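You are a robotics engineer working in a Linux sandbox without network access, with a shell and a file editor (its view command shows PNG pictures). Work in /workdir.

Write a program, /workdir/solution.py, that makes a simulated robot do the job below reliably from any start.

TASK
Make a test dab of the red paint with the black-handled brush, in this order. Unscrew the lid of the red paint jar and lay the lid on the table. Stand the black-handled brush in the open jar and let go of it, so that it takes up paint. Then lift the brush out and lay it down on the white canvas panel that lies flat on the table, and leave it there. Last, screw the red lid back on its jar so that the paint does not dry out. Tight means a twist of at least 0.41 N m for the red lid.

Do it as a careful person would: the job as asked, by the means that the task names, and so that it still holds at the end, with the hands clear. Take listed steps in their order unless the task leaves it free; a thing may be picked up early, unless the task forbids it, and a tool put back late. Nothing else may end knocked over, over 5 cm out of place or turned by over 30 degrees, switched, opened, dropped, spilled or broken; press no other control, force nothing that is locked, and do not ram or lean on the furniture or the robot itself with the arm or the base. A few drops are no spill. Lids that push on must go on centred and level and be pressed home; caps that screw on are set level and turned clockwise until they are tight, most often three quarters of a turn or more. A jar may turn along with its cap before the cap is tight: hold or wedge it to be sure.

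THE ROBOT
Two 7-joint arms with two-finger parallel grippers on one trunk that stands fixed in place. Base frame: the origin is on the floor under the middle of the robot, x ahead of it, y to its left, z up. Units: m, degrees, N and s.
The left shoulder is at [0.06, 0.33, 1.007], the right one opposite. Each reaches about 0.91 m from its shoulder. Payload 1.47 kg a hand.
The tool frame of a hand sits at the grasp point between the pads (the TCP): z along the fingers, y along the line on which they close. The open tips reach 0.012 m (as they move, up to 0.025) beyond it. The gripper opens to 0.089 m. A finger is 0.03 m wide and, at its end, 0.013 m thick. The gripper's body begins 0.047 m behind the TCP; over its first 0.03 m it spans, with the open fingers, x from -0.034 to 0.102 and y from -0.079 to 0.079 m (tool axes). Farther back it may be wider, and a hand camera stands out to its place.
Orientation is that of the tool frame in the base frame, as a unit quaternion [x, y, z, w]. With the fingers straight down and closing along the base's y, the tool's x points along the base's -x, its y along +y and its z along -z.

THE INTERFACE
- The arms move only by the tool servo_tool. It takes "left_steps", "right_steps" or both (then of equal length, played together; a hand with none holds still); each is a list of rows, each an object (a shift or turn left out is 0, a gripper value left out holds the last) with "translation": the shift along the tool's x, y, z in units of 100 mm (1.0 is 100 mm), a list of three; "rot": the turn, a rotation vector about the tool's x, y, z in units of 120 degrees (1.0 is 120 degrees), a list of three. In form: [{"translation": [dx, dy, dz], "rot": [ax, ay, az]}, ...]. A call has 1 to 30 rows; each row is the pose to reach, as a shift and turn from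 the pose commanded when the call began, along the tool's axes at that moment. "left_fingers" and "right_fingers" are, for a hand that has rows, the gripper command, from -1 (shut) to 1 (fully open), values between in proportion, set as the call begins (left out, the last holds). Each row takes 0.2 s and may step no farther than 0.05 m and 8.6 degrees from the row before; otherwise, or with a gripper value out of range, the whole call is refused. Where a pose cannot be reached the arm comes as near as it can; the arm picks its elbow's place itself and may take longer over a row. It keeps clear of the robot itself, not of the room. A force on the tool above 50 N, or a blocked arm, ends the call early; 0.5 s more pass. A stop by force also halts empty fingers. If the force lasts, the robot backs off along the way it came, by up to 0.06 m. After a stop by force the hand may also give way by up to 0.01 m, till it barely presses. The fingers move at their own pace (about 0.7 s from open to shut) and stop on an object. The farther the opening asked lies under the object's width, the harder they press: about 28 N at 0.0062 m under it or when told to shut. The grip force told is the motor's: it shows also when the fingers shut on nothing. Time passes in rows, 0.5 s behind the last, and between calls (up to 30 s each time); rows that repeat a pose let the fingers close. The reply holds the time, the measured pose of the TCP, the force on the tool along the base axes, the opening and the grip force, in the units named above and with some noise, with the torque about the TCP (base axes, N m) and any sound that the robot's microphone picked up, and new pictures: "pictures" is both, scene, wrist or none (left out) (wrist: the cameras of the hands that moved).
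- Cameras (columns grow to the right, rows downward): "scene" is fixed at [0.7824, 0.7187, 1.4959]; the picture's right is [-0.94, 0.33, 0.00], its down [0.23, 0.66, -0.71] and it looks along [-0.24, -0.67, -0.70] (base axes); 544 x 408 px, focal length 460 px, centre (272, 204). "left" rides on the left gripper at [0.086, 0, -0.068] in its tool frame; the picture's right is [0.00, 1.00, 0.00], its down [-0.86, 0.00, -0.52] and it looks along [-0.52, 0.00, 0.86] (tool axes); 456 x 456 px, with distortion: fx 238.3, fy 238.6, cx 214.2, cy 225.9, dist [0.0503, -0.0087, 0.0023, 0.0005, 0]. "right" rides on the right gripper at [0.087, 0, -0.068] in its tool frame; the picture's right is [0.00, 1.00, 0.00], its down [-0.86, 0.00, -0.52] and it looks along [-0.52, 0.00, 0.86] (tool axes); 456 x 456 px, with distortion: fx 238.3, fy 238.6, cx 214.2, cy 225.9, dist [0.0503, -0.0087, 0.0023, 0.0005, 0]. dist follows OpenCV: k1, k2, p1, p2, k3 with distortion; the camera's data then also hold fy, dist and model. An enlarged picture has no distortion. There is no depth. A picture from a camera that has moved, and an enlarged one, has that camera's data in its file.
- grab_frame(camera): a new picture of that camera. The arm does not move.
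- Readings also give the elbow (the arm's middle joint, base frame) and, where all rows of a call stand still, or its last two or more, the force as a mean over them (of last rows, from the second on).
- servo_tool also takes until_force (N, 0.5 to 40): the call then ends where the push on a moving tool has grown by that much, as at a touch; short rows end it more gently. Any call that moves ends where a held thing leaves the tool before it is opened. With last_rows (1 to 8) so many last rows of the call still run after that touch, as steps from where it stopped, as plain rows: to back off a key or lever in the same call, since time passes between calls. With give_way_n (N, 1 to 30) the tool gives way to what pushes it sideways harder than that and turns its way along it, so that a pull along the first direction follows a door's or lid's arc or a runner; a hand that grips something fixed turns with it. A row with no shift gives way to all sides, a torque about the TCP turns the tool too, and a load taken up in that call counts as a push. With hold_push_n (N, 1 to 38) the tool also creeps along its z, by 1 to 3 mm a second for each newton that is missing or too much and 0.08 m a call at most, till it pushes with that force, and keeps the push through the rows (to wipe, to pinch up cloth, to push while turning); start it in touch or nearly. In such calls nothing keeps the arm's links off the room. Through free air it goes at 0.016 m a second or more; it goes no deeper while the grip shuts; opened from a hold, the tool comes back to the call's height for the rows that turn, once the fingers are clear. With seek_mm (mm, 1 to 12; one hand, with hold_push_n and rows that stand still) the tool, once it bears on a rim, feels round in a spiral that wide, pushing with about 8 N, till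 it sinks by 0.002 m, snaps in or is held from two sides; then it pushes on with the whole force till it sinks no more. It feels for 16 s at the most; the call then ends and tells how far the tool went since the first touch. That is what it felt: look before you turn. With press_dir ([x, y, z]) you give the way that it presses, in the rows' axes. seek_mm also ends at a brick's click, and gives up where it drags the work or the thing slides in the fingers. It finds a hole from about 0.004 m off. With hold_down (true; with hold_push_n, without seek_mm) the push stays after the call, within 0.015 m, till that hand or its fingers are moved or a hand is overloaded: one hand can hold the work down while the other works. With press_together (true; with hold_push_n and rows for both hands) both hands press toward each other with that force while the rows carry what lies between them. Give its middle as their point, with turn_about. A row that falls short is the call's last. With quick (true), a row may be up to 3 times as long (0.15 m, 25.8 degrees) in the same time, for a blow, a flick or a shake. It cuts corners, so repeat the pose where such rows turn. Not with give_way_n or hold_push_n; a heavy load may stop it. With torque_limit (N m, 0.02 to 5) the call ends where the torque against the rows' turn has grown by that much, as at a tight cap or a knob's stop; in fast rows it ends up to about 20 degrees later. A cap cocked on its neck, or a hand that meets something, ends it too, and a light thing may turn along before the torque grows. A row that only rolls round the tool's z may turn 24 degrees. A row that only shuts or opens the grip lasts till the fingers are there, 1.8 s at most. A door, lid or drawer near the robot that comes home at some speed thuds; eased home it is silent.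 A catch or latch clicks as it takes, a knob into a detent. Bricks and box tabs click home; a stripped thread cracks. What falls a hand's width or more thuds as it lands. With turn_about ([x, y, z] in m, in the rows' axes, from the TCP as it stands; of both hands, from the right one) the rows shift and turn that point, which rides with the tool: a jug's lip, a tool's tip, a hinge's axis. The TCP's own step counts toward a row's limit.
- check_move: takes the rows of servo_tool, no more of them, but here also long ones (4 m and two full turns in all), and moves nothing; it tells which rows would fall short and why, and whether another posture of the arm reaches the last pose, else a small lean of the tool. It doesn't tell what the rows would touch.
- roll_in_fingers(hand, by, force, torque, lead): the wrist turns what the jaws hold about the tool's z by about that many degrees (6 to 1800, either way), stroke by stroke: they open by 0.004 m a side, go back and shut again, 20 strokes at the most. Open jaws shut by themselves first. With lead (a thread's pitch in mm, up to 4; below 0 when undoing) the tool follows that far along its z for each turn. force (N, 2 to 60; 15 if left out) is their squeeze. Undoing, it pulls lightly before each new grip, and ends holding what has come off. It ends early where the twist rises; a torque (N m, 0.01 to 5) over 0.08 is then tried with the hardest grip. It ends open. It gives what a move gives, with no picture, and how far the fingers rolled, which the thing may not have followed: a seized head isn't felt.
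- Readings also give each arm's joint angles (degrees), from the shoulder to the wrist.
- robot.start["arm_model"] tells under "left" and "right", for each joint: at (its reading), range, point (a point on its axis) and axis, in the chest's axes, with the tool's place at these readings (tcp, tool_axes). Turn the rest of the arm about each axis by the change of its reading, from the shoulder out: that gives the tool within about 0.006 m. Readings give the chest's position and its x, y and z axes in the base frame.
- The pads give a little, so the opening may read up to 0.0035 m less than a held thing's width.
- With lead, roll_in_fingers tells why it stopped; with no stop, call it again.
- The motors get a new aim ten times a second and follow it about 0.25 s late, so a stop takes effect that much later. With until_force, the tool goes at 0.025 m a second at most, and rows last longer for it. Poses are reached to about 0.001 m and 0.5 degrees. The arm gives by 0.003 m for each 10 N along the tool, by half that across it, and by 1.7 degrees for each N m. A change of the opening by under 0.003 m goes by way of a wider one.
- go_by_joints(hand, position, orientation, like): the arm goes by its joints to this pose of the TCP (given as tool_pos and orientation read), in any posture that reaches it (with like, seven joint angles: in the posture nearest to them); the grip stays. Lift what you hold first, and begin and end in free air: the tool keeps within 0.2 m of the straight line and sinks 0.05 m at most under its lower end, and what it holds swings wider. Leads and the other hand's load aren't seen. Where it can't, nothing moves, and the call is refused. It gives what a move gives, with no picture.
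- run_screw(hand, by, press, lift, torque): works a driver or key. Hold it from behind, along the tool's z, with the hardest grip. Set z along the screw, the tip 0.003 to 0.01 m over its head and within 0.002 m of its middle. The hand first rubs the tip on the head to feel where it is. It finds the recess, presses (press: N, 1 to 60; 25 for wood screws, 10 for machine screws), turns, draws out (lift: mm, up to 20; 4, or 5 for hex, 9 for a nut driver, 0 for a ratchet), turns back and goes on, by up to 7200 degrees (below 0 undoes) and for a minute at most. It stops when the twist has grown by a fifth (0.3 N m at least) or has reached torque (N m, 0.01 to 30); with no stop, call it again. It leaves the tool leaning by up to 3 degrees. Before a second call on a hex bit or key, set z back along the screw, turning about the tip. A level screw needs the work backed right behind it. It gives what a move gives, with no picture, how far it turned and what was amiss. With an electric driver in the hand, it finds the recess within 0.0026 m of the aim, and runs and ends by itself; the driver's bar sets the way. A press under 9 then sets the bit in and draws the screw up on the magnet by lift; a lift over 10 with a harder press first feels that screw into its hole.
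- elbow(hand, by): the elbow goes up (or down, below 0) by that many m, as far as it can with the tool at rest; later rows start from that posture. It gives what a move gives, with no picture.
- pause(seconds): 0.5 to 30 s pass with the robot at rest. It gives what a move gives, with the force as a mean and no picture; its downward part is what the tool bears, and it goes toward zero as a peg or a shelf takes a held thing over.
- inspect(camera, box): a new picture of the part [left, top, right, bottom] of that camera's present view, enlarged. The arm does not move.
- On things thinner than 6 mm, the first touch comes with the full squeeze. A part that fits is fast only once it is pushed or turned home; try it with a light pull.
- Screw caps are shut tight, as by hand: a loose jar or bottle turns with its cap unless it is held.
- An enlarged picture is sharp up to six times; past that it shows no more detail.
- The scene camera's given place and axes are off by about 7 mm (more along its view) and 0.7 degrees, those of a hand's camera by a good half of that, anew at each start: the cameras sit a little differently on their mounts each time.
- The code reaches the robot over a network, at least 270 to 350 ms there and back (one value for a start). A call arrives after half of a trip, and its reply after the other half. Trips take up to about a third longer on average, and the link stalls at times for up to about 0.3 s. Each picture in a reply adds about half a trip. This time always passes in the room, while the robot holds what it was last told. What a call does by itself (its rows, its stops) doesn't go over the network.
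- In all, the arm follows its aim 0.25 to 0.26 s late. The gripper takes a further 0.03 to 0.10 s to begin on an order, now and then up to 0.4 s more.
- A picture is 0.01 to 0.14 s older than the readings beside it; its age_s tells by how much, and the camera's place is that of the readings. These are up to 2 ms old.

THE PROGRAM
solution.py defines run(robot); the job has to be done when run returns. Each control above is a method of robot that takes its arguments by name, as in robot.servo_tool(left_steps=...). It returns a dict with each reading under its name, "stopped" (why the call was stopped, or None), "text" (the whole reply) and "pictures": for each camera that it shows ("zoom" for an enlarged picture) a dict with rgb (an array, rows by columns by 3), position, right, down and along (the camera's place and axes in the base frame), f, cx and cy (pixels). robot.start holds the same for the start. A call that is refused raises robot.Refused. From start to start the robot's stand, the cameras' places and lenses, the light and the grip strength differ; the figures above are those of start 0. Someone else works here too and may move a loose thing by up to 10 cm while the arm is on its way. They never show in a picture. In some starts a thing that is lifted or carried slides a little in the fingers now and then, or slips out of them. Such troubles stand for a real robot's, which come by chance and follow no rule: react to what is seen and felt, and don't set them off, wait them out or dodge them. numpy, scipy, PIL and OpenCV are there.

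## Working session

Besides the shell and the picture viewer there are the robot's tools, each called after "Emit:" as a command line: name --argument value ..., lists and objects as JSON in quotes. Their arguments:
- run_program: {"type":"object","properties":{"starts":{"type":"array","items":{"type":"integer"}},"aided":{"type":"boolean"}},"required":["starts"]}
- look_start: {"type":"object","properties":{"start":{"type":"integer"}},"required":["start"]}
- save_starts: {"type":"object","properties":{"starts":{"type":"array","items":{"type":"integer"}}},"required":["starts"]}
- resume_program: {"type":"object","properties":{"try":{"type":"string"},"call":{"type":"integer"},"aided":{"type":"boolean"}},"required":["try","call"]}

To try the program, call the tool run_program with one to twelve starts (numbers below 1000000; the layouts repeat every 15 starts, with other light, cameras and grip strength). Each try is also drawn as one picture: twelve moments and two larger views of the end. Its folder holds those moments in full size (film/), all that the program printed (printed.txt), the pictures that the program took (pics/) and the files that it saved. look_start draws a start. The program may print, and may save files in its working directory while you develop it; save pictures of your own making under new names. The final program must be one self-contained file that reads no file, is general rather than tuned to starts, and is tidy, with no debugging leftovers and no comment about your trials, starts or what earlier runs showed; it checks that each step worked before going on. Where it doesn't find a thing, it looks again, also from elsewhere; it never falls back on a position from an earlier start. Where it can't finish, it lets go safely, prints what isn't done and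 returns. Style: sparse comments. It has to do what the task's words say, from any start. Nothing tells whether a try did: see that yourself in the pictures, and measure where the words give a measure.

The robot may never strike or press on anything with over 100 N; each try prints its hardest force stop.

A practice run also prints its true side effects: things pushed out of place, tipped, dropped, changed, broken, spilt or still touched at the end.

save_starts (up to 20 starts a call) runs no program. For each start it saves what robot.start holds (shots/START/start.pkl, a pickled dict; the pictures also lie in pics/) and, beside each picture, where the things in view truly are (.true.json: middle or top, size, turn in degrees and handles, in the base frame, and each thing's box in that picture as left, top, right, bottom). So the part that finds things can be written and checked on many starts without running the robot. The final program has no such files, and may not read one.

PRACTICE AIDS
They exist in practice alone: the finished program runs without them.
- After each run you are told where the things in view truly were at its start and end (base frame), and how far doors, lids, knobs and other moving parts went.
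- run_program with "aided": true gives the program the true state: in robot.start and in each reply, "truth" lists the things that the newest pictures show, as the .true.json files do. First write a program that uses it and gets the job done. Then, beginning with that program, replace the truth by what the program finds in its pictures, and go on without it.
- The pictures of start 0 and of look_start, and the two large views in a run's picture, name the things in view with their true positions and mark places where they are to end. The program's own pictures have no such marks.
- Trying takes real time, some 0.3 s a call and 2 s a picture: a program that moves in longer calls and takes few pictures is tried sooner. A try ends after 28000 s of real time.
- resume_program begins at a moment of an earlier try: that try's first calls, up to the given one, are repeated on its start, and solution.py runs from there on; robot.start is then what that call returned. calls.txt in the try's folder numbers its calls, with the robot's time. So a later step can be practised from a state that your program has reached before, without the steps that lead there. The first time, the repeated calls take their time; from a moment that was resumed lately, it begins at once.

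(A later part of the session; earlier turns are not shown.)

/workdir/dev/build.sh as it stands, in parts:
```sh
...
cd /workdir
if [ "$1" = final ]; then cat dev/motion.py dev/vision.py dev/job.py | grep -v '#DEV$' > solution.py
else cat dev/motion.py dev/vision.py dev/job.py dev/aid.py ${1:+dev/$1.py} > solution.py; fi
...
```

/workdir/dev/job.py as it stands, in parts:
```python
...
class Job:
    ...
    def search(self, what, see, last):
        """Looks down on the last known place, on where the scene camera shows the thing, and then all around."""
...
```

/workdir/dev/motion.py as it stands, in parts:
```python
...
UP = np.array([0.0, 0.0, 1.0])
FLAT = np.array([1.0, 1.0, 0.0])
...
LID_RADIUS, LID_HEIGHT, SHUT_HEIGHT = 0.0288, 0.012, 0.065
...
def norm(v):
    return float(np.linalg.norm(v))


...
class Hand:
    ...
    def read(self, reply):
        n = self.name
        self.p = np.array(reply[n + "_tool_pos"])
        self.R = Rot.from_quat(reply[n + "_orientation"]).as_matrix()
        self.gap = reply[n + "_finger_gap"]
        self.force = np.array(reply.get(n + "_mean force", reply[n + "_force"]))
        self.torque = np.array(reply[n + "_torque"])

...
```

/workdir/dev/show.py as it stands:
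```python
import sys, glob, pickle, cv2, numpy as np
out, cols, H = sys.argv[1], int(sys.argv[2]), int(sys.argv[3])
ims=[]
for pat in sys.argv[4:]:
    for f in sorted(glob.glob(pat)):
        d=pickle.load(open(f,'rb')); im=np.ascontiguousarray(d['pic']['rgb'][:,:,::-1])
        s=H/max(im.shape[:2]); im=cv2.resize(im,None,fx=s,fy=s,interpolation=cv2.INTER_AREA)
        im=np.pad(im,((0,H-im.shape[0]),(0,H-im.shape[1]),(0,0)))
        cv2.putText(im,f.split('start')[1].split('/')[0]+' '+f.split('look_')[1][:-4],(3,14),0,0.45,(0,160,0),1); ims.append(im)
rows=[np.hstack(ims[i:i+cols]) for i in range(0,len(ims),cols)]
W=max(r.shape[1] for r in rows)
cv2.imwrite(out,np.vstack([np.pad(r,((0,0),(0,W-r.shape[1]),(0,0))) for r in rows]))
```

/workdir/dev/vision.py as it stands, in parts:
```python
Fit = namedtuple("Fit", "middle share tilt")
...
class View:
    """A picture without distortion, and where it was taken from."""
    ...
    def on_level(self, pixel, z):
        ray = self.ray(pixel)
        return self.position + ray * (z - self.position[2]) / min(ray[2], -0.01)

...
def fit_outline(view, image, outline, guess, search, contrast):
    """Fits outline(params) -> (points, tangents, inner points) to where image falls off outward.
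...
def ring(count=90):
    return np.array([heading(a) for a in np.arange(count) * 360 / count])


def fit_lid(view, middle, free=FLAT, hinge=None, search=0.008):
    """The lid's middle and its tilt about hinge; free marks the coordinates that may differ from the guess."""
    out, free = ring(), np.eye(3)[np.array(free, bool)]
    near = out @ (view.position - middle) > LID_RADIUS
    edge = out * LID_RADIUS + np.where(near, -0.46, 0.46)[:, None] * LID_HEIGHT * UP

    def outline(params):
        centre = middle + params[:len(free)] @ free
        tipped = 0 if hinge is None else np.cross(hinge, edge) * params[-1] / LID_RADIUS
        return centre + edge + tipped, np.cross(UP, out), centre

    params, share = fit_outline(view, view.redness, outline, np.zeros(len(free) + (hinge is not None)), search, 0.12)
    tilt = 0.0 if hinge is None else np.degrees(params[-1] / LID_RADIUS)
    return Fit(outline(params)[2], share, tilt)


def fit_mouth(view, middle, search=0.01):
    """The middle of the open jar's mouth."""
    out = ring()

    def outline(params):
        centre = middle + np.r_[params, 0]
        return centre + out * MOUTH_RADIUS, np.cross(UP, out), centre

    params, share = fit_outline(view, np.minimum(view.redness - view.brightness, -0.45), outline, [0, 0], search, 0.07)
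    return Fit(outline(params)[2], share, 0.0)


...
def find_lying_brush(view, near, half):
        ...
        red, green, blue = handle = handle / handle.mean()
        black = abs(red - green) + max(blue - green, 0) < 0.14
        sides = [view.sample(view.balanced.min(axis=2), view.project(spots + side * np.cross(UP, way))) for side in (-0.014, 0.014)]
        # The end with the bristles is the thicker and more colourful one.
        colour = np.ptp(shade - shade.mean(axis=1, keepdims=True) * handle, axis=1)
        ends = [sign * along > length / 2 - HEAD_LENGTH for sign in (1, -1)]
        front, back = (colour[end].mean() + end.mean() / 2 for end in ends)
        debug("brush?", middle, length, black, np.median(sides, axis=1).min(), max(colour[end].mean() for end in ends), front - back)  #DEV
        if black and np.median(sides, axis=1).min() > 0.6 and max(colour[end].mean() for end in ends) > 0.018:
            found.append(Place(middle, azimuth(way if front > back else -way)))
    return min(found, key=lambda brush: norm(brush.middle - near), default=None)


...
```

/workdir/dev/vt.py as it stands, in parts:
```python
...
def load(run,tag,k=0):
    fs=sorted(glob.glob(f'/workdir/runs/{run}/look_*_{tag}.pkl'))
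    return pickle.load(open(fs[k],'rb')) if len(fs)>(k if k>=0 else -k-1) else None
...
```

Emit:
run_program --starts '[5001,5002,5003,5004,5005,5006,5007,5008,5009,5010,5011,5012]' --aided true

```text
start 5001: the program ran to its end; ended at 526 s after 336 calls; force stops 0; side effects: none; picture: runs/020_start5001/film.png
truly, at the start (base frame, m): jar of red paint middle [0.65, 0.15, 0.781], turned -90.0 degrees; paint brush middle [0.65, 0.3, 0.753], turned -90.0 degrees; small canvas panel middle [0.68, -0.16, 0.752], turned -90.0 degrees; red lid middle [0.65, 0.15, 0.809], turned -90.0 degrees
truly, at the end (base frame, m): jar of red paint middle [0.649, 0.146, 0.781], turned -78.0 degrees; paint brush middle [0.65, 0.3, 0.753], turned -90.0 degrees; small canvas panel middle [0.68, -0.16, 0.752], turned -90.0 degrees; red lid middle [0.641, 0.155, 0.814], turned -116.0 degrees
truly, parts that move: black turntable turns from 0 (shut) to 360 (open) degrees: -0 at the start, -0 to -0 on the way, -0 at the end
open_jar: the left hand did not arrive (dropped)
open_jar: the jar is not where it was seen
open_jar: the jar is not where it was seen
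open_jar: the jar is not where it was seen
open_jar: the jar is not where it was seen
close_jar: the jar is not where it was seen
close_jar: the jar is not where it was seen
close_jar: the jar is not where it was seen
close_jar: the jar is not where it was seen
close_jar: the jar is not where it was seen
Not done: unscrew the red lid and lay it on the table; stand the brush in the jar; lay the brush on the panel; screw the red lid back on.

start 5002: the program ran to its end; ended at 399 s after 251 calls; force stops 0; side effects: none; picture: runs/020_start5002/film.png
truly, at the start (base frame, m): jar of red paint middle [0.65, 0.05, 0.781], turned -90.0 degrees; paint brush middle [0.65, 0.2, 0.753], turned -90.0 degrees; small canvas panel middle [0.68, -0.26, 0.752], turned -90.0 degrees; red lid middle [0.65, 0.05, 0.809], turned -90.0 degrees
truly, at the end (base frame, m): jar of red paint middle [0.651, 0.046, 0.781], turned -80.0 degrees; paint brush middle [0.679, -0.257, 0.757], turned -38.0 degrees; small canvas panel middle [0.68, -0.26, 0.752], turned -90.0 degrees; red lid middle [0.651, 0.046, 0.809], turned -57.0 degrees
truly, parts that move: black turntable turns from 0 (shut) to 360 (open) degrees: -0 at the start, -0 to -0 on the way, -0 at the end
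open_jar: the left hand did not arrive (dropped)
Done.

start 5003: the program ran to its end; ended at 377 s after 243 calls; force stops 0; side effects: none; picture: runs/020_start5003/film.png
truly, at the start (base frame, m): jar of red paint middle [0.65, 0.1, 0.781], turned -90.0 degrees; paint brush middle [0.65, 0.25, 0.753], turned -90.0 degrees; small canvas panel middle [0.68, -0.21, 0.752], turned -90.0 degrees; red lid middle [0.65, 0.1, 0.809], turned -90.0 degrees
truly, at the end (base frame, m): jar of red paint middle [0.651, 0.098, 0.781], turned -80.0 degrees; paint brush middle [0.68, -0.211, 0.757], turned -39.0 degrees; small canvas panel middle [0.68, -0.21, 0.752], turned -90.0 degrees; red lid middle [0.651, 0.098, 0.809], turned -58.0 degrees
truly, parts that move: black turntable turns from 0 (shut) to 360 (open) degrees: -0 at the start, -0 to -0 on the way, -0 at the end
open_jar: the left hand did not arrive (dropped)
Done.

start 5004: the program ran to its end; ended at 377 s after 234 calls; force stops 0; side effects: none; picture: runs/020_start5004/film.png
truly, at the start (base frame, m): jar of red paint middle [0.65, 0.15, 0.781], turned -90.0 degrees; paint brush middle [0.65, 0.3, 0.753], turned -90.0 degrees; small canvas panel middle [0.68, -0.16, 0.752], turned -90.0 degrees; red lid middle [0.65, 0.15, 0.809], turned -90.0 degrees
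truly, at the end (base frame, m): jar of red paint middle [0.652, 0.147, 0.781], turned -80.0 degrees; paint brush middle [0.68, -0.162, 0.757], turned -39.0 degrees; small canvas panel middle [0.68, -0.161, 0.752], turned -90.0 degrees; red lid middle [0.652, 0.147, 0.809], turned -57.0 degrees
truly, parts that move: black turntable turns from 0 (shut) to 360 (open) degrees: -0 at the start, -0 to -0 on the way, -0 at the end
dip_brush: the left hand did not arrive (dropped)
Done.

start 5005: the program ran to its end; ended at 447 s after 275 calls; force stops 0; side effects: brush was dropped, not set down; picture: runs/020_start5005/film.png
truly, at the start (base frame, m): jar of red paint middle [0.65, 0.05, 0.781], turned -90.0 degrees; paint brush middle [0.65, 0.2, 0.753], turned -90.0 degrees; small canvas panel middle [0.68, -0.26, 0.752], turned -90.0 degrees; red lid middle [0.65, 0.05, 0.809], turned -90.0 degrees
truly, at the end (base frame, m): jar of red paint middle [0.643, 0.079, 0.781], turned -80.0 degrees; paint brush middle [0.577, 0.118, 0.753], turned -84.0 degrees; small canvas panel middle [0.68, -0.26, 0.752], turned -90.0 degrees; red lid middle [0.643, 0.079, 0.809], turned -54.0 degrees
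truly, parts that move: black turntable turns from 0 (shut) to 360 (open) degrees: -0 at the start, -0 to -0 on the way, -0 at the end
dip_brush: the left hand did not arrive (dropped)
dip_brush: the fingers touched something above the table
dip_brush: the left hand did not arrive (out of reach)
dip_brush: the black-handled brush is nowhere to be seen
dip_brush: the black-handled brush is nowhere to be seen
Not done: stand the brush in the jar; lay the brush on the panel.

start 5006: the program ran to its end; ended at 347 s after 221 calls; force stops 0; side effects: none; picture: runs/020_start5006/film.png
truly, at the start (base frame, m): jar of red paint middle [0.65, 0.1, 0.781], turned -90.0 degrees; paint brush middle [0.65, 0.25, 0.753], turned -90.0 degrees; small canvas panel middle [0.68, -0.21, 0.752], turned -90.0 degrees; red lid middle [0.65, 0.1, 0.809], turned -90.0 degrees
truly, at the end (base frame, m): jar of red paint middle [0.65, 0.096, 0.781], turned -80.0 degrees; paint brush middle [0.681, -0.21, 0.757], turned -38.0 degrees; small canvas panel middle [0.68, -0.21, 0.752], turned -90.0 degrees; red lid middle [0.65, 0.096, 0.809], turned -60.0 degrees
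truly, parts that move: black turntable turns from 0 (shut) to 360 (open) degrees: -0 at the start, -0 to -0 on the way, -0 at the end
dip_brush: the left hand did not arrive (dropped)
Done.

start 5007: the program crashed; ended at 214 s after 132 calls; force stops 0; side effects: brush was dropped, not set down; picture: runs/020_start5007/film.png
truly, at the start (base frame, m): jar of red paint middle [0.65, 0.1, 0.781], turned -90.0 degrees; paint brush middle [0.65, 0.25, 0.753], turned -90.0 degrees; small canvas panel middle [0.68, -0.21, 0.752], turned -90.0 degrees; red lid middle [0.65, 0.1, 0.809], turned -90.0 degrees
truly, at the end (base frame, m): jar of red paint middle [0.649, 0.096, 0.781], turned -77.0 degrees; paint brush middle [0.666, 0.117, 0.825], turned -128.0 degrees; small canvas panel middle [0.68, -0.21, 0.752], turned -90.0 degrees; red lid middle [0.547, 0.179, 0.756], turned -156.0 degrees; rinse glass middle [0.935, 0.076, 0.779], turned -105.0 degrees; black turntable middle [0.986, 0.268, 0.813], turned to -0.0 degrees (shut 0.0, open 360.0)
truly, parts that move: black turntable turns from 0 (shut) to 360 (open) degrees: -0 at the start, -0 to -0 on the way, -0 at the end
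dab: the left hand did not arrive (dropped)
Traceback (most recent call last):
  File "solution.py", line 1112, in run
    if not wanted or attempt(job, step):
                     ~~~~~~~^^^^^^^^^^^
  File "solution.py", line 1086, in attempt
    step()
    ~~~~^^
  File "solution.py", line 1030, in dab
    self.panel = self.see_panel(self.look("scene"), self.panel or self.jar) or self.search("panel", self.see_panel, self.panel)
                                ~~~~~~~~~^^^^^^^^^
  File "solution.py", line 510, in look
    return self.view_of(camera, reply["pictures"][camera])
           ~~~~~~~~~~~~^^^^^^^^^^^^^^^^^^^^^^^^^^^^^^^^^^^
  File "solution.py", line 504, in view_of
    record(self, camera, picture)  #DEV
    ~~~~~~^^^^^^^^^^^^^^^^^^^^^^^
  File "solution.py", line 1161, in record
    d = dict(tag=tag, cam=cam, pic=pic, truth={k: v[1] for k, v in _last.items()}, shift=job.camera_shift, table=job.table,
                                                  ~^^^
TypeError: 'bool' object is not subscriptable

start 5008: the program ran to its end; ended at 385 s after 235 calls; force stops 0; side effects: brush was dropped, not set down; picture: runs/020_start5008/film.png
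truly, at the start (base frame, m): jar of red paint middle [0.65, 0.1, 0.781], turned -90.0 degrees; paint brush middle [0.65, 0.25, 0.753], turned -90.0 degrees; small canvas panel middle [0.68, -0.21, 0.752], turned -90.0 degrees; red lid middle [0.65, 0.1, 0.809], turned -90.0 degrees
truly, at the end (base frame, m): jar of red paint middle [0.653, 0.098, 0.781], turned -81.0 degrees; paint brush middle [0.649, -0.192, 0.757], turned -39.0 degrees; small canvas panel middle [0.68, -0.21, 0.752], turned -90.0 degrees; red lid middle [0.653, 0.098, 0.809], turned -57.0 degrees
truly, parts that move: black turntable turns from 0 (shut) to 360 (open) degrees: -0 at the start, -0 to -0 on the way, -0 at the end
dab: the left hand did not arrive (dropped)
Done.

start 5009: the program ran to its end; ended at 372 s after 238 calls; force stops 0; side effects: none; picture: runs/020_start5009/film.png
truly, at the start (base frame, m): jar of red paint middle [0.65, 0.1, 0.781], turned -90.0 degrees; paint brush middle [0.65, 0.25, 0.753], turned -90.0 degrees; small canvas panel middle [0.68, -0.21, 0.752], turned -90.0 degrees; red lid middle [0.65, 0.1, 0.809], turned -90.0 degrees
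truly, at the end (base frame, m): jar of red paint middle [0.65, 0.1, 0.781], turned -80.0 degrees; paint brush middle [0.681, -0.207, 0.757], turned -38.0 degrees; small canvas panel middle [0.68, -0.21, 0.752], turned -90.0 degrees; red lid middle [0.65, 0.1, 0.809], turned -55.0 degrees
truly, parts that move: black turntable turns from 0 (shut) to 360 (open) degrees: -0 at the start, -0 to -0 on the way, -0 at the end
dab: the left hand did not arrive (dropped)
Done.

start 5010: the program ran to its end; ended at 440 s after 278 calls; force stops 0; side effects: none; picture: runs/020_start5010/film.png
truly, at the start (base frame, m): jar of red paint middle [0.65, 0.15, 0.781], turned -90.0 degrees; paint brush middle [0.65, 0.3, 0.753], turned -90.0 degrees; small canvas panel middle [0.68, -0.16, 0.752], turned -90.0 degrees; red lid middle [0.65, 0.15, 0.809], turned -90.0 degrees
truly, at the end (base frame, m): jar of red paint middle [0.652, 0.148, 0.781], turned -80.0 degrees; paint brush middle [0.679, -0.164, 0.757], turned -39.0 degrees; small canvas panel middle [0.68, -0.161, 0.752], turned -90.0 degrees; red lid middle [0.652, 0.148, 0.809], turned -58.0 degrees
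truly, parts that move: black turntable turns from 0 (shut) to 360 (open) degrees: -0 at the start, -0 to -0 on the way, -0 at the end
close_jar: the left hand did not arrive (dropped)
Done.

start 5011: the program ran to its end; ended at 462 s after 304 calls; force stops 0; side effects: none; picture: runs/020_start5011/film.png
truly, at the start (base frame, m): jar of red paint middle [0.65, 0.05, 0.781], turned -90.0 degrees; paint brush middle [0.65, 0.2, 0.753], turned -90.0 degrees; small canvas panel middle [0.68, -0.26, 0.752], turned -90.0 degrees; red lid middle [0.65, 0.05, 0.809], turned -90.0 degrees
truly, at the end (base frame, m): jar of red paint middle [0.65, 0.046, 0.781], turned -79.0 degrees; paint brush middle [0.679, -0.258, 0.757], turned -38.0 degrees; small canvas panel middle [0.68, -0.261, 0.752], turned -90.0 degrees; red lid middle [0.65, 0.046, 0.809], turned -43.0 degrees
truly, parts that move: black turntable turns from 0 (shut) to 360 (open) degrees: -0 at the start, -0 to -0 on the way, -0 at the end
close_jar: the left hand did not arrive (dropped)
Done.

start 5012: the program ran to its end; ended at 487 s after 302 calls; force stops 0; side effects: none; picture: runs/020_start5012/film.png
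truly, at the start (base frame, m): jar of red paint middle [0.65, 0.1, 0.781], turned -90.0 degrees; paint brush middle [0.65, 0.25, 0.753], turned -90.0 degrees; small canvas panel middle [0.68, -0.21, 0.752], turned -90.0 degrees; red lid middle [0.65, 0.1, 0.809], turned -90.0 degrees
truly, at the end (base frame, m): jar of red paint middle [0.653, 0.097, 0.781], turned -81.0 degrees; paint brush middle [0.678, -0.211, 0.757], turned -39.0 degrees; small canvas panel middle [0.681, -0.209, 0.752], turned -90.0 degrees; red lid middle [0.653, 0.097, 0.809], turned -18.0 degrees
truly, parts that move: black turntable turns from 0 (shut) to 360 (open) degrees: -0 at the start, -0 to -0 on the way, -0 at the end
close_jar: the left hand did not arrive (dropped)
Done.
```

```bash
cd /workdir && for s in 5001 5005; do echo == $s; grep -A42 "practice drop" runs/020_start$s/log.txt | sed -E 's/ q=\[[^]]*\]//; s/ Tz=[-0-9.]+//; s/ g=[0-9.]+//' | cut -c1-170; done
```

```text
== 5001
  TROUBLE practice drop at [0.6423, 0.1541, 0.8522]
[119.2] l [0.6424, 0.154, 0.852] az=118,14 gap=0.0687 F=[-0.0, 0.1, -0.1]  
      T red lid [0.641, 0.155, 0.814] -116.0 22
[120.8] l [0.6424, 0.154, 0.852] az=118,14 gap=0.0001 F=[-0.2, -0.0, -0.1]  
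  TROUBLE open_jar the left hand did not arrive (dropped)
[122.1] l [0.6424, 0.154, 0.852] az=118,14 gap=0.0001 F=[0.0, 0.8, 0.3]  
[123.5] l [0.6422, 0.154, 0.852] az=118,14 gap=0.0303 F=[-0.1, 0.1, -0.1]  
[124.7] l [0.6423, 0.1542, 0.8707] az=118,14 gap=0.0303 F=[-0.2, -0.1, -0.3]  
[126.1] r [0.6473, 0.1402, 0.7809] az=75,-71 gap=0.0887 F=[-0.0, -0.2, -0.0]  
[128.1] r [0.6289, 0.0699, 0.8061] az=75,-71 gap=0.0887 F=[0.2, -1.1, -0.1]  
[130.3] r [0.6148, 0.012, 0.956] az=75,-71 gap=0.0887 F=[-0.9, -0.9, 0.5]  
[133.3] r [0.4038, -0.4906, 1.0507] az=90,0 gap=0.0887 F=[0.6, 0.3, -1.5]  
[135.8] l [0.6507, 0.1545, 0.8762] az=75,14 gap=0.0703 F=[0.1, -0.2, 0.5]  
  <023 left look_at_jar>
  <024 left see_jar-z>
  jar? [0.6499, 0.1501, 0.8125] [0.6448, 0.1589, 0.8205] 0.4 [0.65, 0.1463, 0.8125] 0.2889
  <025 left see_jar-z>
  jar? [0.6429, 0.1551, 0.8125] [0.6453, 0.1574, 0.8164] 0.4111 [0.6433, 0.1631, 0.8125] 0.3778
  close_in jar ([0.6499, 0.1501, 0.7505], 0) None
[141.5] l [0.5351, 0.185, 0.9595] az=-17,-35 gap=0.0703 F=[0.1, -0.2, 0.3]  
  <026 left search>
  <027 left see_jar-z>
  jar? [0.6499, 0.1501, 0.8125] [0.6414, 0.1552, 0.8143] 0.9333 [0.6494, 0.1462, 0.8125] 0.3889
  search jar ([0.6499, 0.1501, 0.7505], 0) ([0.6414, 0.1552, 0.7505], 0)
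[146.6] l [0.6427, 0.1594, 0.876] az=75,14 gap=0.0703 F=[0.9, -0.5, -0.3]  
  <028 left look_at_jar>
  <029 left see_jar-z>
  jar? [0.6414, 0.1552, 0.8125] [0.6444, 0.1574, 0.8159] 0.4889 [0.6427, 0.1635, 0.8125] 0.3778
  <030 left see_jar-z>
  jar? [0.643, 0.1548, 0.8125] [0.6443, 0.1574, 0.8163] 0.4333 [0.6428, 0.1634, 0.8125] 0.3667
  close_in jar ([0.6414, 0.1552, 0.7505], 0) None
[152.3] l [0.5263, 0.1899, 0.9595] az=-17,-35 gap=0.0703 F=[0.4, 0.4, -0.1]  
  <031 left search>
  <032 left see_jar-z>
  jar? [0.6414, 0.1552, 0.8125] [0.6414, 0.1551, 0.8148] 0.9444 [0.6347, 0.1563, 0.8125] 0.3111
  search jar ([0.6414, 0.1552, 0.7505], 0) ([0.6414, 0.1551, 0.7505], 0)
[157.4] l [0.6434, 0.1586, 0.8763] az=75,14 gap=0.0703 F=[0.1, 0.3, -0.6]  
  <033 left look_at_jar>
  <034 left see_jar-z>
  jar? [0.6414, 0.1551, 0.8125] [0.6445, 0.1573, 0.8161] 0.4667 [0.6428, 0.1633, 0.8125] 0.3667
  <035 left see_jar-z>
  jar? [0.643, 0.1549, 0.8125] [0.6446, 0.1574, 0.8161] 0.4778 [0.6429, 0.1633, 0.8125] 0.3778
  close_in jar ([0.6414, 0.1551, 0.7505], 0) None
== 5005
  TROUBLE practice drop at [0.6406, 0.0792, 0.9195]
[162.8] l [0.6406, 0.0795, 0.9192] az=-117,5 gap=0.0167 F=[-0.1, -0.1, -0.2]  ['heard: thud']
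      T paint brush [0.621, 0.069, 0.753] -141.0 45
[164.0] l [0.6406, 0.0794, 0.9192] az=-117,5 gap=0.0 F=[0.1, 0.2, 0.0]  
  TROUBLE dip_brush the left hand did not arrive (dropped)
[165.2] l [0.6406, 0.0794, 0.9192] az=-116,5 gap=0.0 F=[-0.5, -0.2, 0.6]  
[168.2] l [0.6623, 0.0504, 0.911] az=-180,16 gap=0.0506 F=[-0.5, 0.1, -0.1]  
  <028 left brush_stands>
  <029 left see_jar-z>
  jar? [0.6486, 0.0503, 0.8122] [0.6737, 0.0445, 0.7703] 0.6667 [0.6477, 0.0461, 0.8122] 1.0
  standing 0.18 -40.0
  close_in jar ([0.6486, 0.0503, 0.7502], 0) ([0.6477, 0.0461, 0.7502], 0)
[173.4] l [0.6504, 0.224, 0.8701] az=-90,-25 gap=0.0506 F=[0.7, 0.2, -0.9]  
[174.5] l [0.6502, 0.2247, 0.8401] az=-90,-25 gap=0.0506 F=[-0.5, 0.2, 0.1]  
  <030 left pick_brush>
  close_in black-handled brush ([0.6505, 0.1993, 0.7534], -90) None
[176.2] l [0.6503, 0.2241, 0.8699] az=-90,-25 gap=0.0506 F=[0.1, 0.1, -0.9]  
[179.7] l [0.534, 0.2258, 0.9601] az=-12,-35 gap=0.0506 F=[0.0, 0.0, -0.5]  
  <031 left search>
  brush? [0.6197, 0.069, 0.7534] 0.1748 True 0.6615 0.1096 0.1451
  search black-handled brush ([0.6505, 0.1993, 0.7534], -90) ([0.6197, 0.069, 0.7534], -140)
[185.3] l [0.6385, 0.0847, 0.87] az=-140,-25 gap=0.0506 F=[-0.4, -0.9, 0.3]  
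[187.0] l [0.6378, 0.0822, 0.8399] az=-140,-25 gap=0.0506 F=[-0.4, 0.4, -0.5]  
  <032 left pick_brush>
  brush? [0.6199, 0.0673, 0.7534] 0.1755 True 0.5893 0.1756 0.1853
  close_in black-handled brush ([0.6197, 0.069, 0.7534], -140) None
[188.9] l [0.6386, 0.0831, 0.869] az=-140,-25 gap=0.0506 F=[-0.6, -0.5, -0.6]  
[194.0] l [0.5108, 0.1202, 0.9616] az=-25,-35 gap=0.0506 F=[1.0, 0.0, 0.0]  
  <033 left search>
  brush? [0.6192, 0.0685, 0.7534] 0.1748 True 0.7085 0.1213 0.1379
  search black-handled brush ([0.6197, 0.069, 0.7534], -140) ([0.6192, 0.0685, 0.7534], -141)
[199.3] l [0.6386, 0.0858, 0.8703] az=-141,-25 gap=0.0506 F=[-0.1, 0.9, -0.1]  
[200.3] l [0.6375, 0.0846, 0.8388] az=-141,-25 gap=0.0506 F=[-0.6, -0.6, -0.6]  
  <034 left pick_brush>
  brush? [0.6197, 0.0674, 0.7534] 0.1754 True 0.595 0.1602 0.1556
  close_in black-handled brush ([0.6192, 0.0685, 0.7534], -141) None
[202.2] l [0.6377, 0.0858, 0.8696] az=-141,-25 gap=0.0506 F=[0.4, 0.0, 0.4]  
      T jar of red paint [0.648, 0.048, 0.781] -77.0 0
[206.6] l [0.5107, 0.1204, 0.9602] az=-25,-35 gap=0.0506 F=[0.6, -0.3, -0.4]  
  <035 left search>
  brush? [0.6191, 0.0681, 0.7534] 0.1755 True 0.6956 0.1345 0.1535
  search black-handled brush ([0.6192, 0.0685, 0.7534], -141) ([0.6191, 0.0681, 0.7534], -141)
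[211.8] l [0.6382, 0.0851, 0.8706] az=-141,-25 gap=0.0506 F=[-0.1, 0.3, -0.7]  
```

```bash
cd /workdir && python3 dev/sum.py '017_*' '018_*' | awk '{for(i=1;i<=NF;i++) if($i=="sunk") printf "%s:%s ", $1, $(i+1)}'; echo; for s in 1001 8888 777; do echo == $s; grep -A12 "lid in hand" runs/019_start$s/log.txt | sed -E 's/ q=\[[^]]*\]//; s/ Tz=[-0-9.]+//' | cut -c1-200 | grep -v "<0"; done
```

```text
20:2.7 21:1.9 22:2.8 23:3.5 24:3.4 25:1.6 26:3.2 27:2.9 28:3.2 29:1.9 30:2.4 31:2.4 32:2.4 33:2.1 34:3.0 35:1.8 36:2.2 37:2.4 38:3.2 39:2.4 40:2.8 41:1.4 42:2.8 43:1.7 
== 1001
  lid in hand [-0.0013, -0.0003, 0.0206] [-0.0018, -0.0001, 0.0199] 0.8444 -0.7598
[295.9] l [0.6519, 0.1013, 0.8574] az=75,14 gap=0.0571 g=27.6 F=[-0.2, -0.3, -0.8]  
[297.0] l [0.6521, 0.1011, 0.8451] az=75,14 gap=0.0571 g=27.5 F=[-0.4, 0.0, 0.7]  
[299.5] l [0.652, 0.101, 0.8268] az=75,13 gap=0.0571 g=27.8 F=[1.6, 1.0, -0.2] row 9 (left hand): the force on the tool changed by as much as was asked; the commanded pose now li 
  touch [-0.0007, -0.0003, -0.0054]
  sunk [-0.0007, -0.0003, -0.0014] [1.6, 1.0, -0.2]
[301.0] l [0.6518, 0.1002, 0.8271] az=75,13 gap=0.0698 g=0.0 F=[0.9, -0.2, -1.2]  
[302.0] l [0.6518, 0.1002, 0.8271] az=75,14 gap=0.0698 g=0.0 F=[0.1, -0.8, -0.8]  
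[303.2] l [0.6528, 0.0996, 0.8587] az=75,14 gap=0.0698 g=0.0 F=[0.2, -0.3, -0.5]  
  lid on jar [0.6511, 0.0966, 0.8128] 1.0
[306.6] l [0.6492, 0.1007, 0.8411] az=120,14 gap=0.0698 g=0.0 F=[-1.0, 0.2, 0.6]  
== 8888
  lid in hand [0.0007, 0.0013, 0.0192] [0.0009, 0.0003, 0.0191] 0.9 -0.4118
[260.1] l [0.6464, 0.1019, 0.8568] az=75,14 gap=0.0571 g=27.7 F=[-0.2, -0.3, -0.2]  
[261.2] l [0.6488, 0.1013, 0.8575] az=75,14 gap=0.0571 g=28.2 F=[0.8, 0.1, -0.6]  
[262.2] l [0.6491, 0.1018, 0.8438] az=75,14 gap=0.0571 g=27.8 F=[-0.6, 0.8, 0.1]  
[264.8] l [0.6487, 0.1007, 0.8273] az=75,14 gap=0.0571 g=28.0 F=[-0.8, -0.1, 0.2] row 9 (left hand): the force on the tool changed by as much as was asked; the commanded pose now li 
  touch [0.0006, -0.0008, -0.0046]
  sunk [0.0006, -0.0008, -0.0006] [-0.8, -0.1, 0.2]
[266.3] l [0.6492, 0.1018, 0.8275] az=75,14 gap=0.0703 g=0.0 F=[-0.2, -0.5, 0.1]  
[267.3] l [0.6494, 0.1018, 0.8274] az=75,14 gap=0.0703 g=0.0 F=[0.3, -0.1, -0.4]  
[268.3] l [0.6468, 0.1018, 0.8578] az=75,14 gap=0.0703 g=0.0 F=[-0.7, -0.3, 0.3]  
  lid on jar [0.648, 0.0978, 0.8122] 1.0
== 777
  lid in hand [0.0001, -0.0009, 0.0198] [-0.0001, 0.0009, 0.0196] 0.8444 -0.1988
[267.5] l [0.653, 0.1003, 0.8567] az=75,14 gap=0.0572 g=27.6 F=[0.8, 0.0, -0.8]  
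[268.5] l [0.6519, 0.1009, 0.858] az=75,14 gap=0.0572 g=27.3 F=[-0.4, 0.2, -0.7]  
[269.5] l [0.652, 0.1008, 0.8567] az=75,14 gap=0.0572 g=28.1 F=[0.0, -0.8, 0.0]  
[270.7] l [0.652, 0.1015, 0.8444] az=75,14 gap=0.0572 g=28.0 F=[0.7, 0.9, -0.3]  
[273.1] l [0.6522, 0.1015, 0.8308] az=75,14 gap=0.0572 g=27.5 F=[0.1, 0.1, 0.1] row 8 (left hand): the force on the tool changed by as much as was asked; the commanded pose now li 
  touch [-0.0, 0.0001, -0.0014]
  sunk [-0.0, 0.0001, 0.0026] [0.1, 0.1, 0.1]
[274.6] l [0.6518, 0.1011, 0.8306] az=75,14 gap=0.07 g=0.0 F=[0.6, -0.9, 0.4]  
[275.6] l [0.6518, 0.1011, 0.8307] az=75,14 gap=0.07 g=0.1 F=[0.8, -0.7, 0.9]  
[276.6] l [0.6519, 0.0998, 0.8579] az=75,14 gap=0.07 g=0.1 F=[-0.5, 0.0, 0.5]  
```

```bash
cd /workdir && python3 dev/show.py tmp/m.png 3 400 'runs/020_start5001/look_02[3467]*' 'runs/020_start5005/look_03[12]*'; for s in 5011 5012; do echo == $s; grep -A400 "practice drop" runs/020_start$s/log.txt | grep -E "T red lid|jar\?|pull|sunk|TROUBLE|twist" | cut -c1-130 | awk 'NR<=12'; done
```

```text
== 5011
  TROUBLE practice drop at [0.6, 0.0929, 0.857]
      T red lid [0.572, 0.107, 0.756] -142.0 0
  TROUBLE close_jar the left hand did not arrive (dropped)
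  jar? [0.6495, 0.0459, 0.8124] [0.6393, 0.009, 0.7714] 0.6 [0.6497, 0.0458, 0.8124] 1.0
  jar? [0.6497, 0.0458, 0.8124] [0.6392, 0.0083, 0.7705] 0.6 [0.6493, 0.0458, 0.8124] 1.0
      T red lid [0.572, 0.108, 0.826] -142.0 0
      T red lid [0.545, 0.124, 0.825] -141.0 0
      T red lid [0.545, 0.124, 0.764] -141.0 0
      T red lid [0.546, 0.124, 0.756] -141.0 0
  jar? [0.6493, 0.0458, 0.8124] [0.6401, 0.0099, 0.7717] 0.6222 [0.6496, 0.0461, 0.8124] 1.0
  jar? [0.6496, 0.0461, 0.8124] [0.6398, 0.0098, 0.772] 0.6 [0.6496, 0.0458, 0.8124] 1.0
  jar? [0.6496, 0.0458, 0.8124] [0.6402, 0.01, 0.7724] 0.6111 [0.65, 0.0457, 0.8124] 0.9889
== 5012
  TROUBLE practice drop at [0.6513, 0.0999, 0.8436]
      T red lid [0.65, 0.096, 0.811] -155.0 0
      T red lid [0.651, 0.095, 0.811] -156.0 0
  TROUBLE close_jar the left hand did not arrive (dropped)
      T red lid [0.65, 0.095, 0.811] -156.0 0
      T red lid [0.648, 0.097, 0.811] -156.0 0
      T red lid [0.65, 0.096, 0.811] -156.0 0
  jar? [0.6507, 0.0951, 0.8123] [0.6508, 0.0952, 0.8119] 1.0 [0.6528, 0.104, 0.8123] 0.3111
  jar? [0.6508, 0.0952, 0.8123] [0.6508, 0.0951, 0.8118] 1.0 [0.6526, 0.1039, 0.8123] 0.3
      T red lid [0.651, 0.096, 0.811] -156.0 0
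  jar? [0.6508, 0.0951, 0.8123] [0.6513, 0.0952, 0.8121] 1.0 [0.6531, 0.1038, 0.8123] 0.3
      T red lid [0.651, 0.096, 0.819] -156.0 0
```

View /workdir/tmp/m.png

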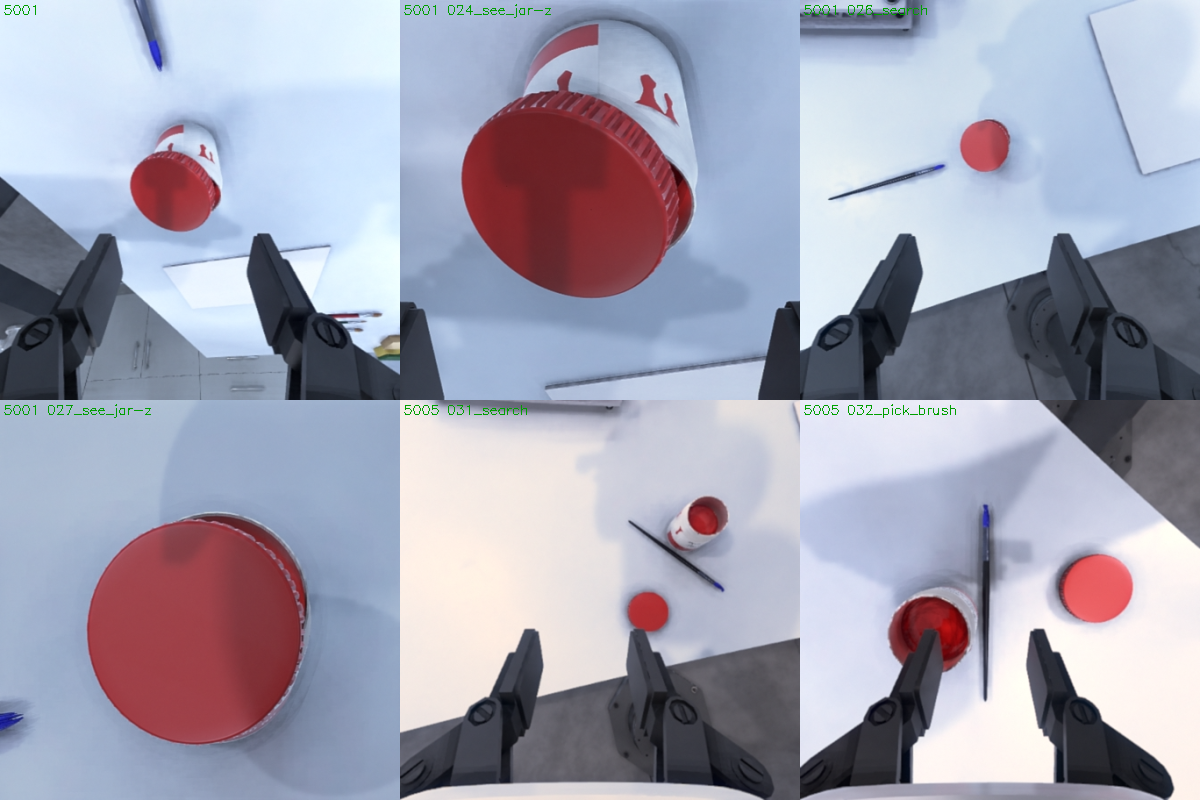

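```bash
cd /workdir && cat > tmp/mv.py <<'E'
import glob,pickle,numpy as np,cv2,re
out=[]
for run in sorted(glob.glob('runs/01[789]_*')):
    fs=[f for f in sorted(glob.glob(run+'/look_*.pkl')) if re.search('search|survey|dab',f)]
    ims=[d['pic']['rgb'] for d in (pickle.load(open(f,'rb')) for f in fs) if d['cam']=='scene']
    a,b=(cv2.GaussianBlur(i.astype(np.float32),(0,0),1) for i in (ims[0],ims[-1]))
    a/=np.median(a,axis=(0,1)); b/=np.median(b,axis=(0,1))
    d=np.abs(a-b).max(2)
    im=ims[-1][:,:,::-1].copy(); im[d>0.3]=(255,0,255)
    im=cv2.resize(im,None,fx=.42,fy=.42,interpolation=cv2.INTER_AREA); cv2.putText(im,run.split('start')[1],(2,12),0,.4,(0,160,0)); out.append(im)
cv2.imwrite('tmp/m.png',np.vstack([np.hstack(out[i:i+6]) for i in range(0,36,6)]))
d=pickle.load(open(glob.glob('shots/*/start.pkl')[0],'rb')); print([j['range'] for j in d['arm_model']['left']['joints']] if 'joints' in d['arm_model']['left'] else d['arm_model']['left'].keys())
E
python3 tmp/mv.py
```

```text
dict_keys(['at', 'range', 'point', 'axis', 'slides', 'tcp', 'tool_axes'])
```

View /workdir/tmp/m.png

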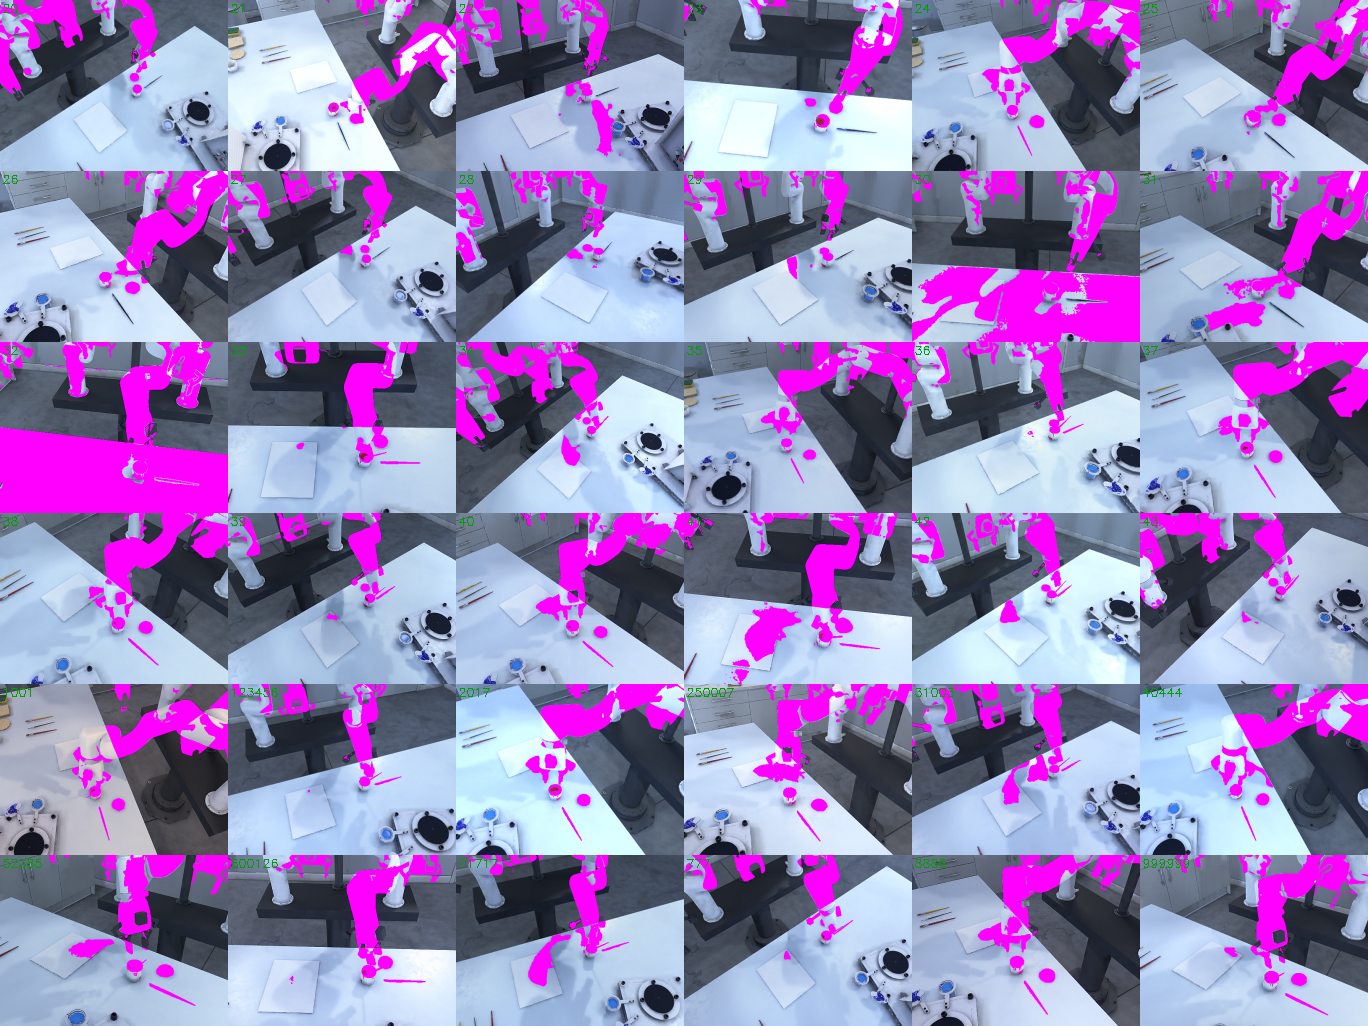

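```bash
cd /workdir && cp -r dev dev_v019 && python3 - <<'E'
p='dev/vision.py'; s=open(p).read()
old=s[s.index('def fit_lid'):s.index('def fit_mouth')]
new='''def fit_lid(view, middle, free=FLAT, hinges=(), search=0.008):
    """The lid's middle and its tilt about the hinges; free marks the coordinates that may differ from the guess."""
    out, free, hinges = ring(), np.eye(3)[np.array(free, bool)], np.reshape(hinges, (-1, 3))
    near = out @ (view.position - middle) > LID_RADIUS
    edge = out * LID_RADIUS + np.where(near, -0.46, 0.46)[:, None] * LID_HEIGHT * UP

    def tilt(params):
        return Rot.from_rotvec(params[len(free):] @ hinges / LID_RADIUS)

    def outline(params):
        centre = middle + params[:len(free)] @ free
        return centre + tilt(params).apply(edge), tilt(params).apply(np.cross(UP, out)), centre

    params, share = fit_outline(view, view.redness, outline, np.zeros(len(free) + len(hinges)), search, 0.12)
    return Fit(outline(params)[2], share, tilt(params).as_rotvec(degrees=True))


'''
s=s.replace(old,new).replace("return Fit(outline(params)[2], share, 0.0)","return Fit(outline(params)[2], share, np.zeros(3))")
s=s.replace("np.median(sides, axis=1).min() > 0.6","np.median(sides, axis=1).min() > 0.45")
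open(p,'w').write(s)
E
cat > tmp/lt.py <<'E'
import sys,glob,pickle,re,numpy as np
exec(open('dev/motion.py').read()+open('dev/vision.py').read())
def debug(*a): pass
np.set_printoptions(precision=4,suppress=True)
print(pickle.load(open(glob.glob('shots/*/start.pkl')[0],'rb'))['arm_model']['left']['range'])
for f in sorted(glob.glob('runs/020_start5001/look_02[3-9]*see_jar-z.pkl'))+sorted(glob.glob('runs/020_start5005/look_02*see_jar-z.pkl'))+sorted(glob.glob('runs/020_start5005/look_01*see_jar-z.pkl')):
    d=pickle.load(open(f,'rb')); v=View(d['cam'],d['pic'],-d['hands']['left'][1]@d['shift'])
    place=v.on_level((v.size-1)/2,0.8125)
    for search in (0.008,0.015):
        r=fit_lid(v,place,np.ones(3),np.eye(3)[:2],search)
        print(f[9:28],search,place,r.middle,round(r.share,2),r.tilt.round(0))
E
python3 tmp/lt.py
```

```text
[[-175.0, 175.0], [-116.0, 118.0], [-175.0, 175.0], [-3.0, 181.0], [-175.0, 175.0], [-95.0, 178.0], [-175.0, 175.0]]
start5001/look_024_ 0.008 [0.6494 0.1511 0.8125] [0.6417 0.1553 0.8153] 0.9 [-14. -16.   0.]
start5001/look_024_ 0.015 [0.6494 0.1511 0.8125] [0.6417 0.1553 0.8153] 0.9 [-14. -16.   0.]
start5001/look_025_ 0.008 [0.6428 0.1559 0.8125] [0.6417 0.1552 0.8152] 0.91 [-14. -16.   0.]
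start5001/look_025_ 0.015 [0.6428 0.1559 0.8125] [0.6417 0.1551 0.8152] 0.91 [-14. -16.   0.]
start5001/look_027_ 0.008 [0.6508 0.151  0.8125] [0.6412 0.1553 0.8137] 0.93 [ 2. -6.  0.]
start5001/look_027_ 0.015 [0.6508 0.151  0.8125] [0.6413 0.1553 0.8137] 0.93 [ 2. -6.  0.]
start5001/look_029_ 0.008 [0.6411 0.1563 0.8125] [0.6416 0.1552 0.8151] 0.91 [-14. -16.   0.]
start5001/look_029_ 0.015 [0.6411 0.1563 0.8125] [0.6416 0.1552 0.8151] 0.91 [-14. -16.   0.]
start5005/look_029_ 0.008 [0.6483 0.0494 0.8125] [0.6695 0.0447 0.7775] 0.9 [0. 9. 0.]
start5005/look_029_ 0.015 [0.6483 0.0494 0.8125] [0.6695 0.0447 0.7775] 0.9 [0. 9. 0.]
start5005/look_010_ 0.008 [0.652  0.0536 0.8125] [0.6496 0.0501 0.8091] 1.0 [0. 0. 0.]
start5005/look_010_ 0.015 [0.652  0.0536 0.8125] [0.6496 0.0501 0.8091] 1.0 [0. 0. 0.]
start5005/look_012_ 0.008 [0.6494 0.0514 0.8125] [0.6495 0.0499 0.8093] 1.0 [ 0. -0.  0.]
start5005/look_012_ 0.015 [0.6494 0.0514 0.8125] [0.6495 0.0499 0.8092] 1.0 [ 0. -0.  0.]
start5005/look_014_ 0.008 [0.6495 0.0511 0.8125] [0.6487 0.0506 0.8098] 1.0 [1. 0. 0.]
start5005/look_014_ 0.015 [0.6495 0.0511 0.8125] [0.6487 0.0506 0.8098] 1.0 [1. 0. 0.]
```

```bash
cd /workdir && cat > tmp/lt2.py <<'E'
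import sys,glob,pickle,re,numpy as np
exec(open('dev/motion.py').read()+open('dev/vision.py').read())
def debug(*a): pass
from multiprocessing import Pool
np.set_printoptions(precision=3,suppress=True,linewidth=150)
def one(f):
    d=pickle.load(open(f,'rb')); v=View(d['cam'],d['pic'],-d['hands']['left'][1]@d['shift'] if d['cam']=='left' else 0.)
    place=v.on_level((v.size-1)/2,0.8125)
    a=fit_lid(v,place,np.ones(3)); b=fit_lid(v,place,np.ones(3),np.eye(3)[:2]); m=fit_mouth(v,place)
    return int(re.search(r'look_(\d+)',f).group(1))<20,[a.share,b.share,m.share,b.middle[2]-place[2],norm(a.middle-b.middle)*1000,norm(b.tilt)]
if __name__=='__main__':
    R=Pool(2).map(one,sorted(glob.glob('runs/01[89]_*/look_*see_jar-z.pkl')))
    for k in (True,False):
        v=np.array([r for s,r in R if s==k]); print('shut' if k else 'open',len(v)); print(v.min(0)); print(v.max(0))
    v=np.array([r for s,r in R if not s]); print(v[v[:,3]>-0.02])
E
time python3 tmp/lt2.py
```

```text
shut 77
[ 0.989  0.989  0.156 -0.004  0.009  0.023]
[ 1.     1.     0.344 -0.001  0.879  1.185]
open 144
[ 0.267  0.3    0.856 -0.04   0.523  1.933]
[ 0.689  0.856  1.    -0.016 35.985 48.617]
[[ 0.4    0.411  0.889 -0.017 21.069 43.663]
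 [ 0.411  0.467  0.878 -0.017 23.163 45.685]
 [ 0.411  0.411  0.889 -0.017 21.078 47.914]
 [ 0.4    0.389  0.867 -0.019 19.445 45.525]
 [ 0.378  0.422  0.867 -0.017 18.681 48.617]
 [ 0.4    0.389  0.878 -0.016 20.076 43.543]]
real	0m12.729s
user	0m23.683s
sys	0m1.015s
```

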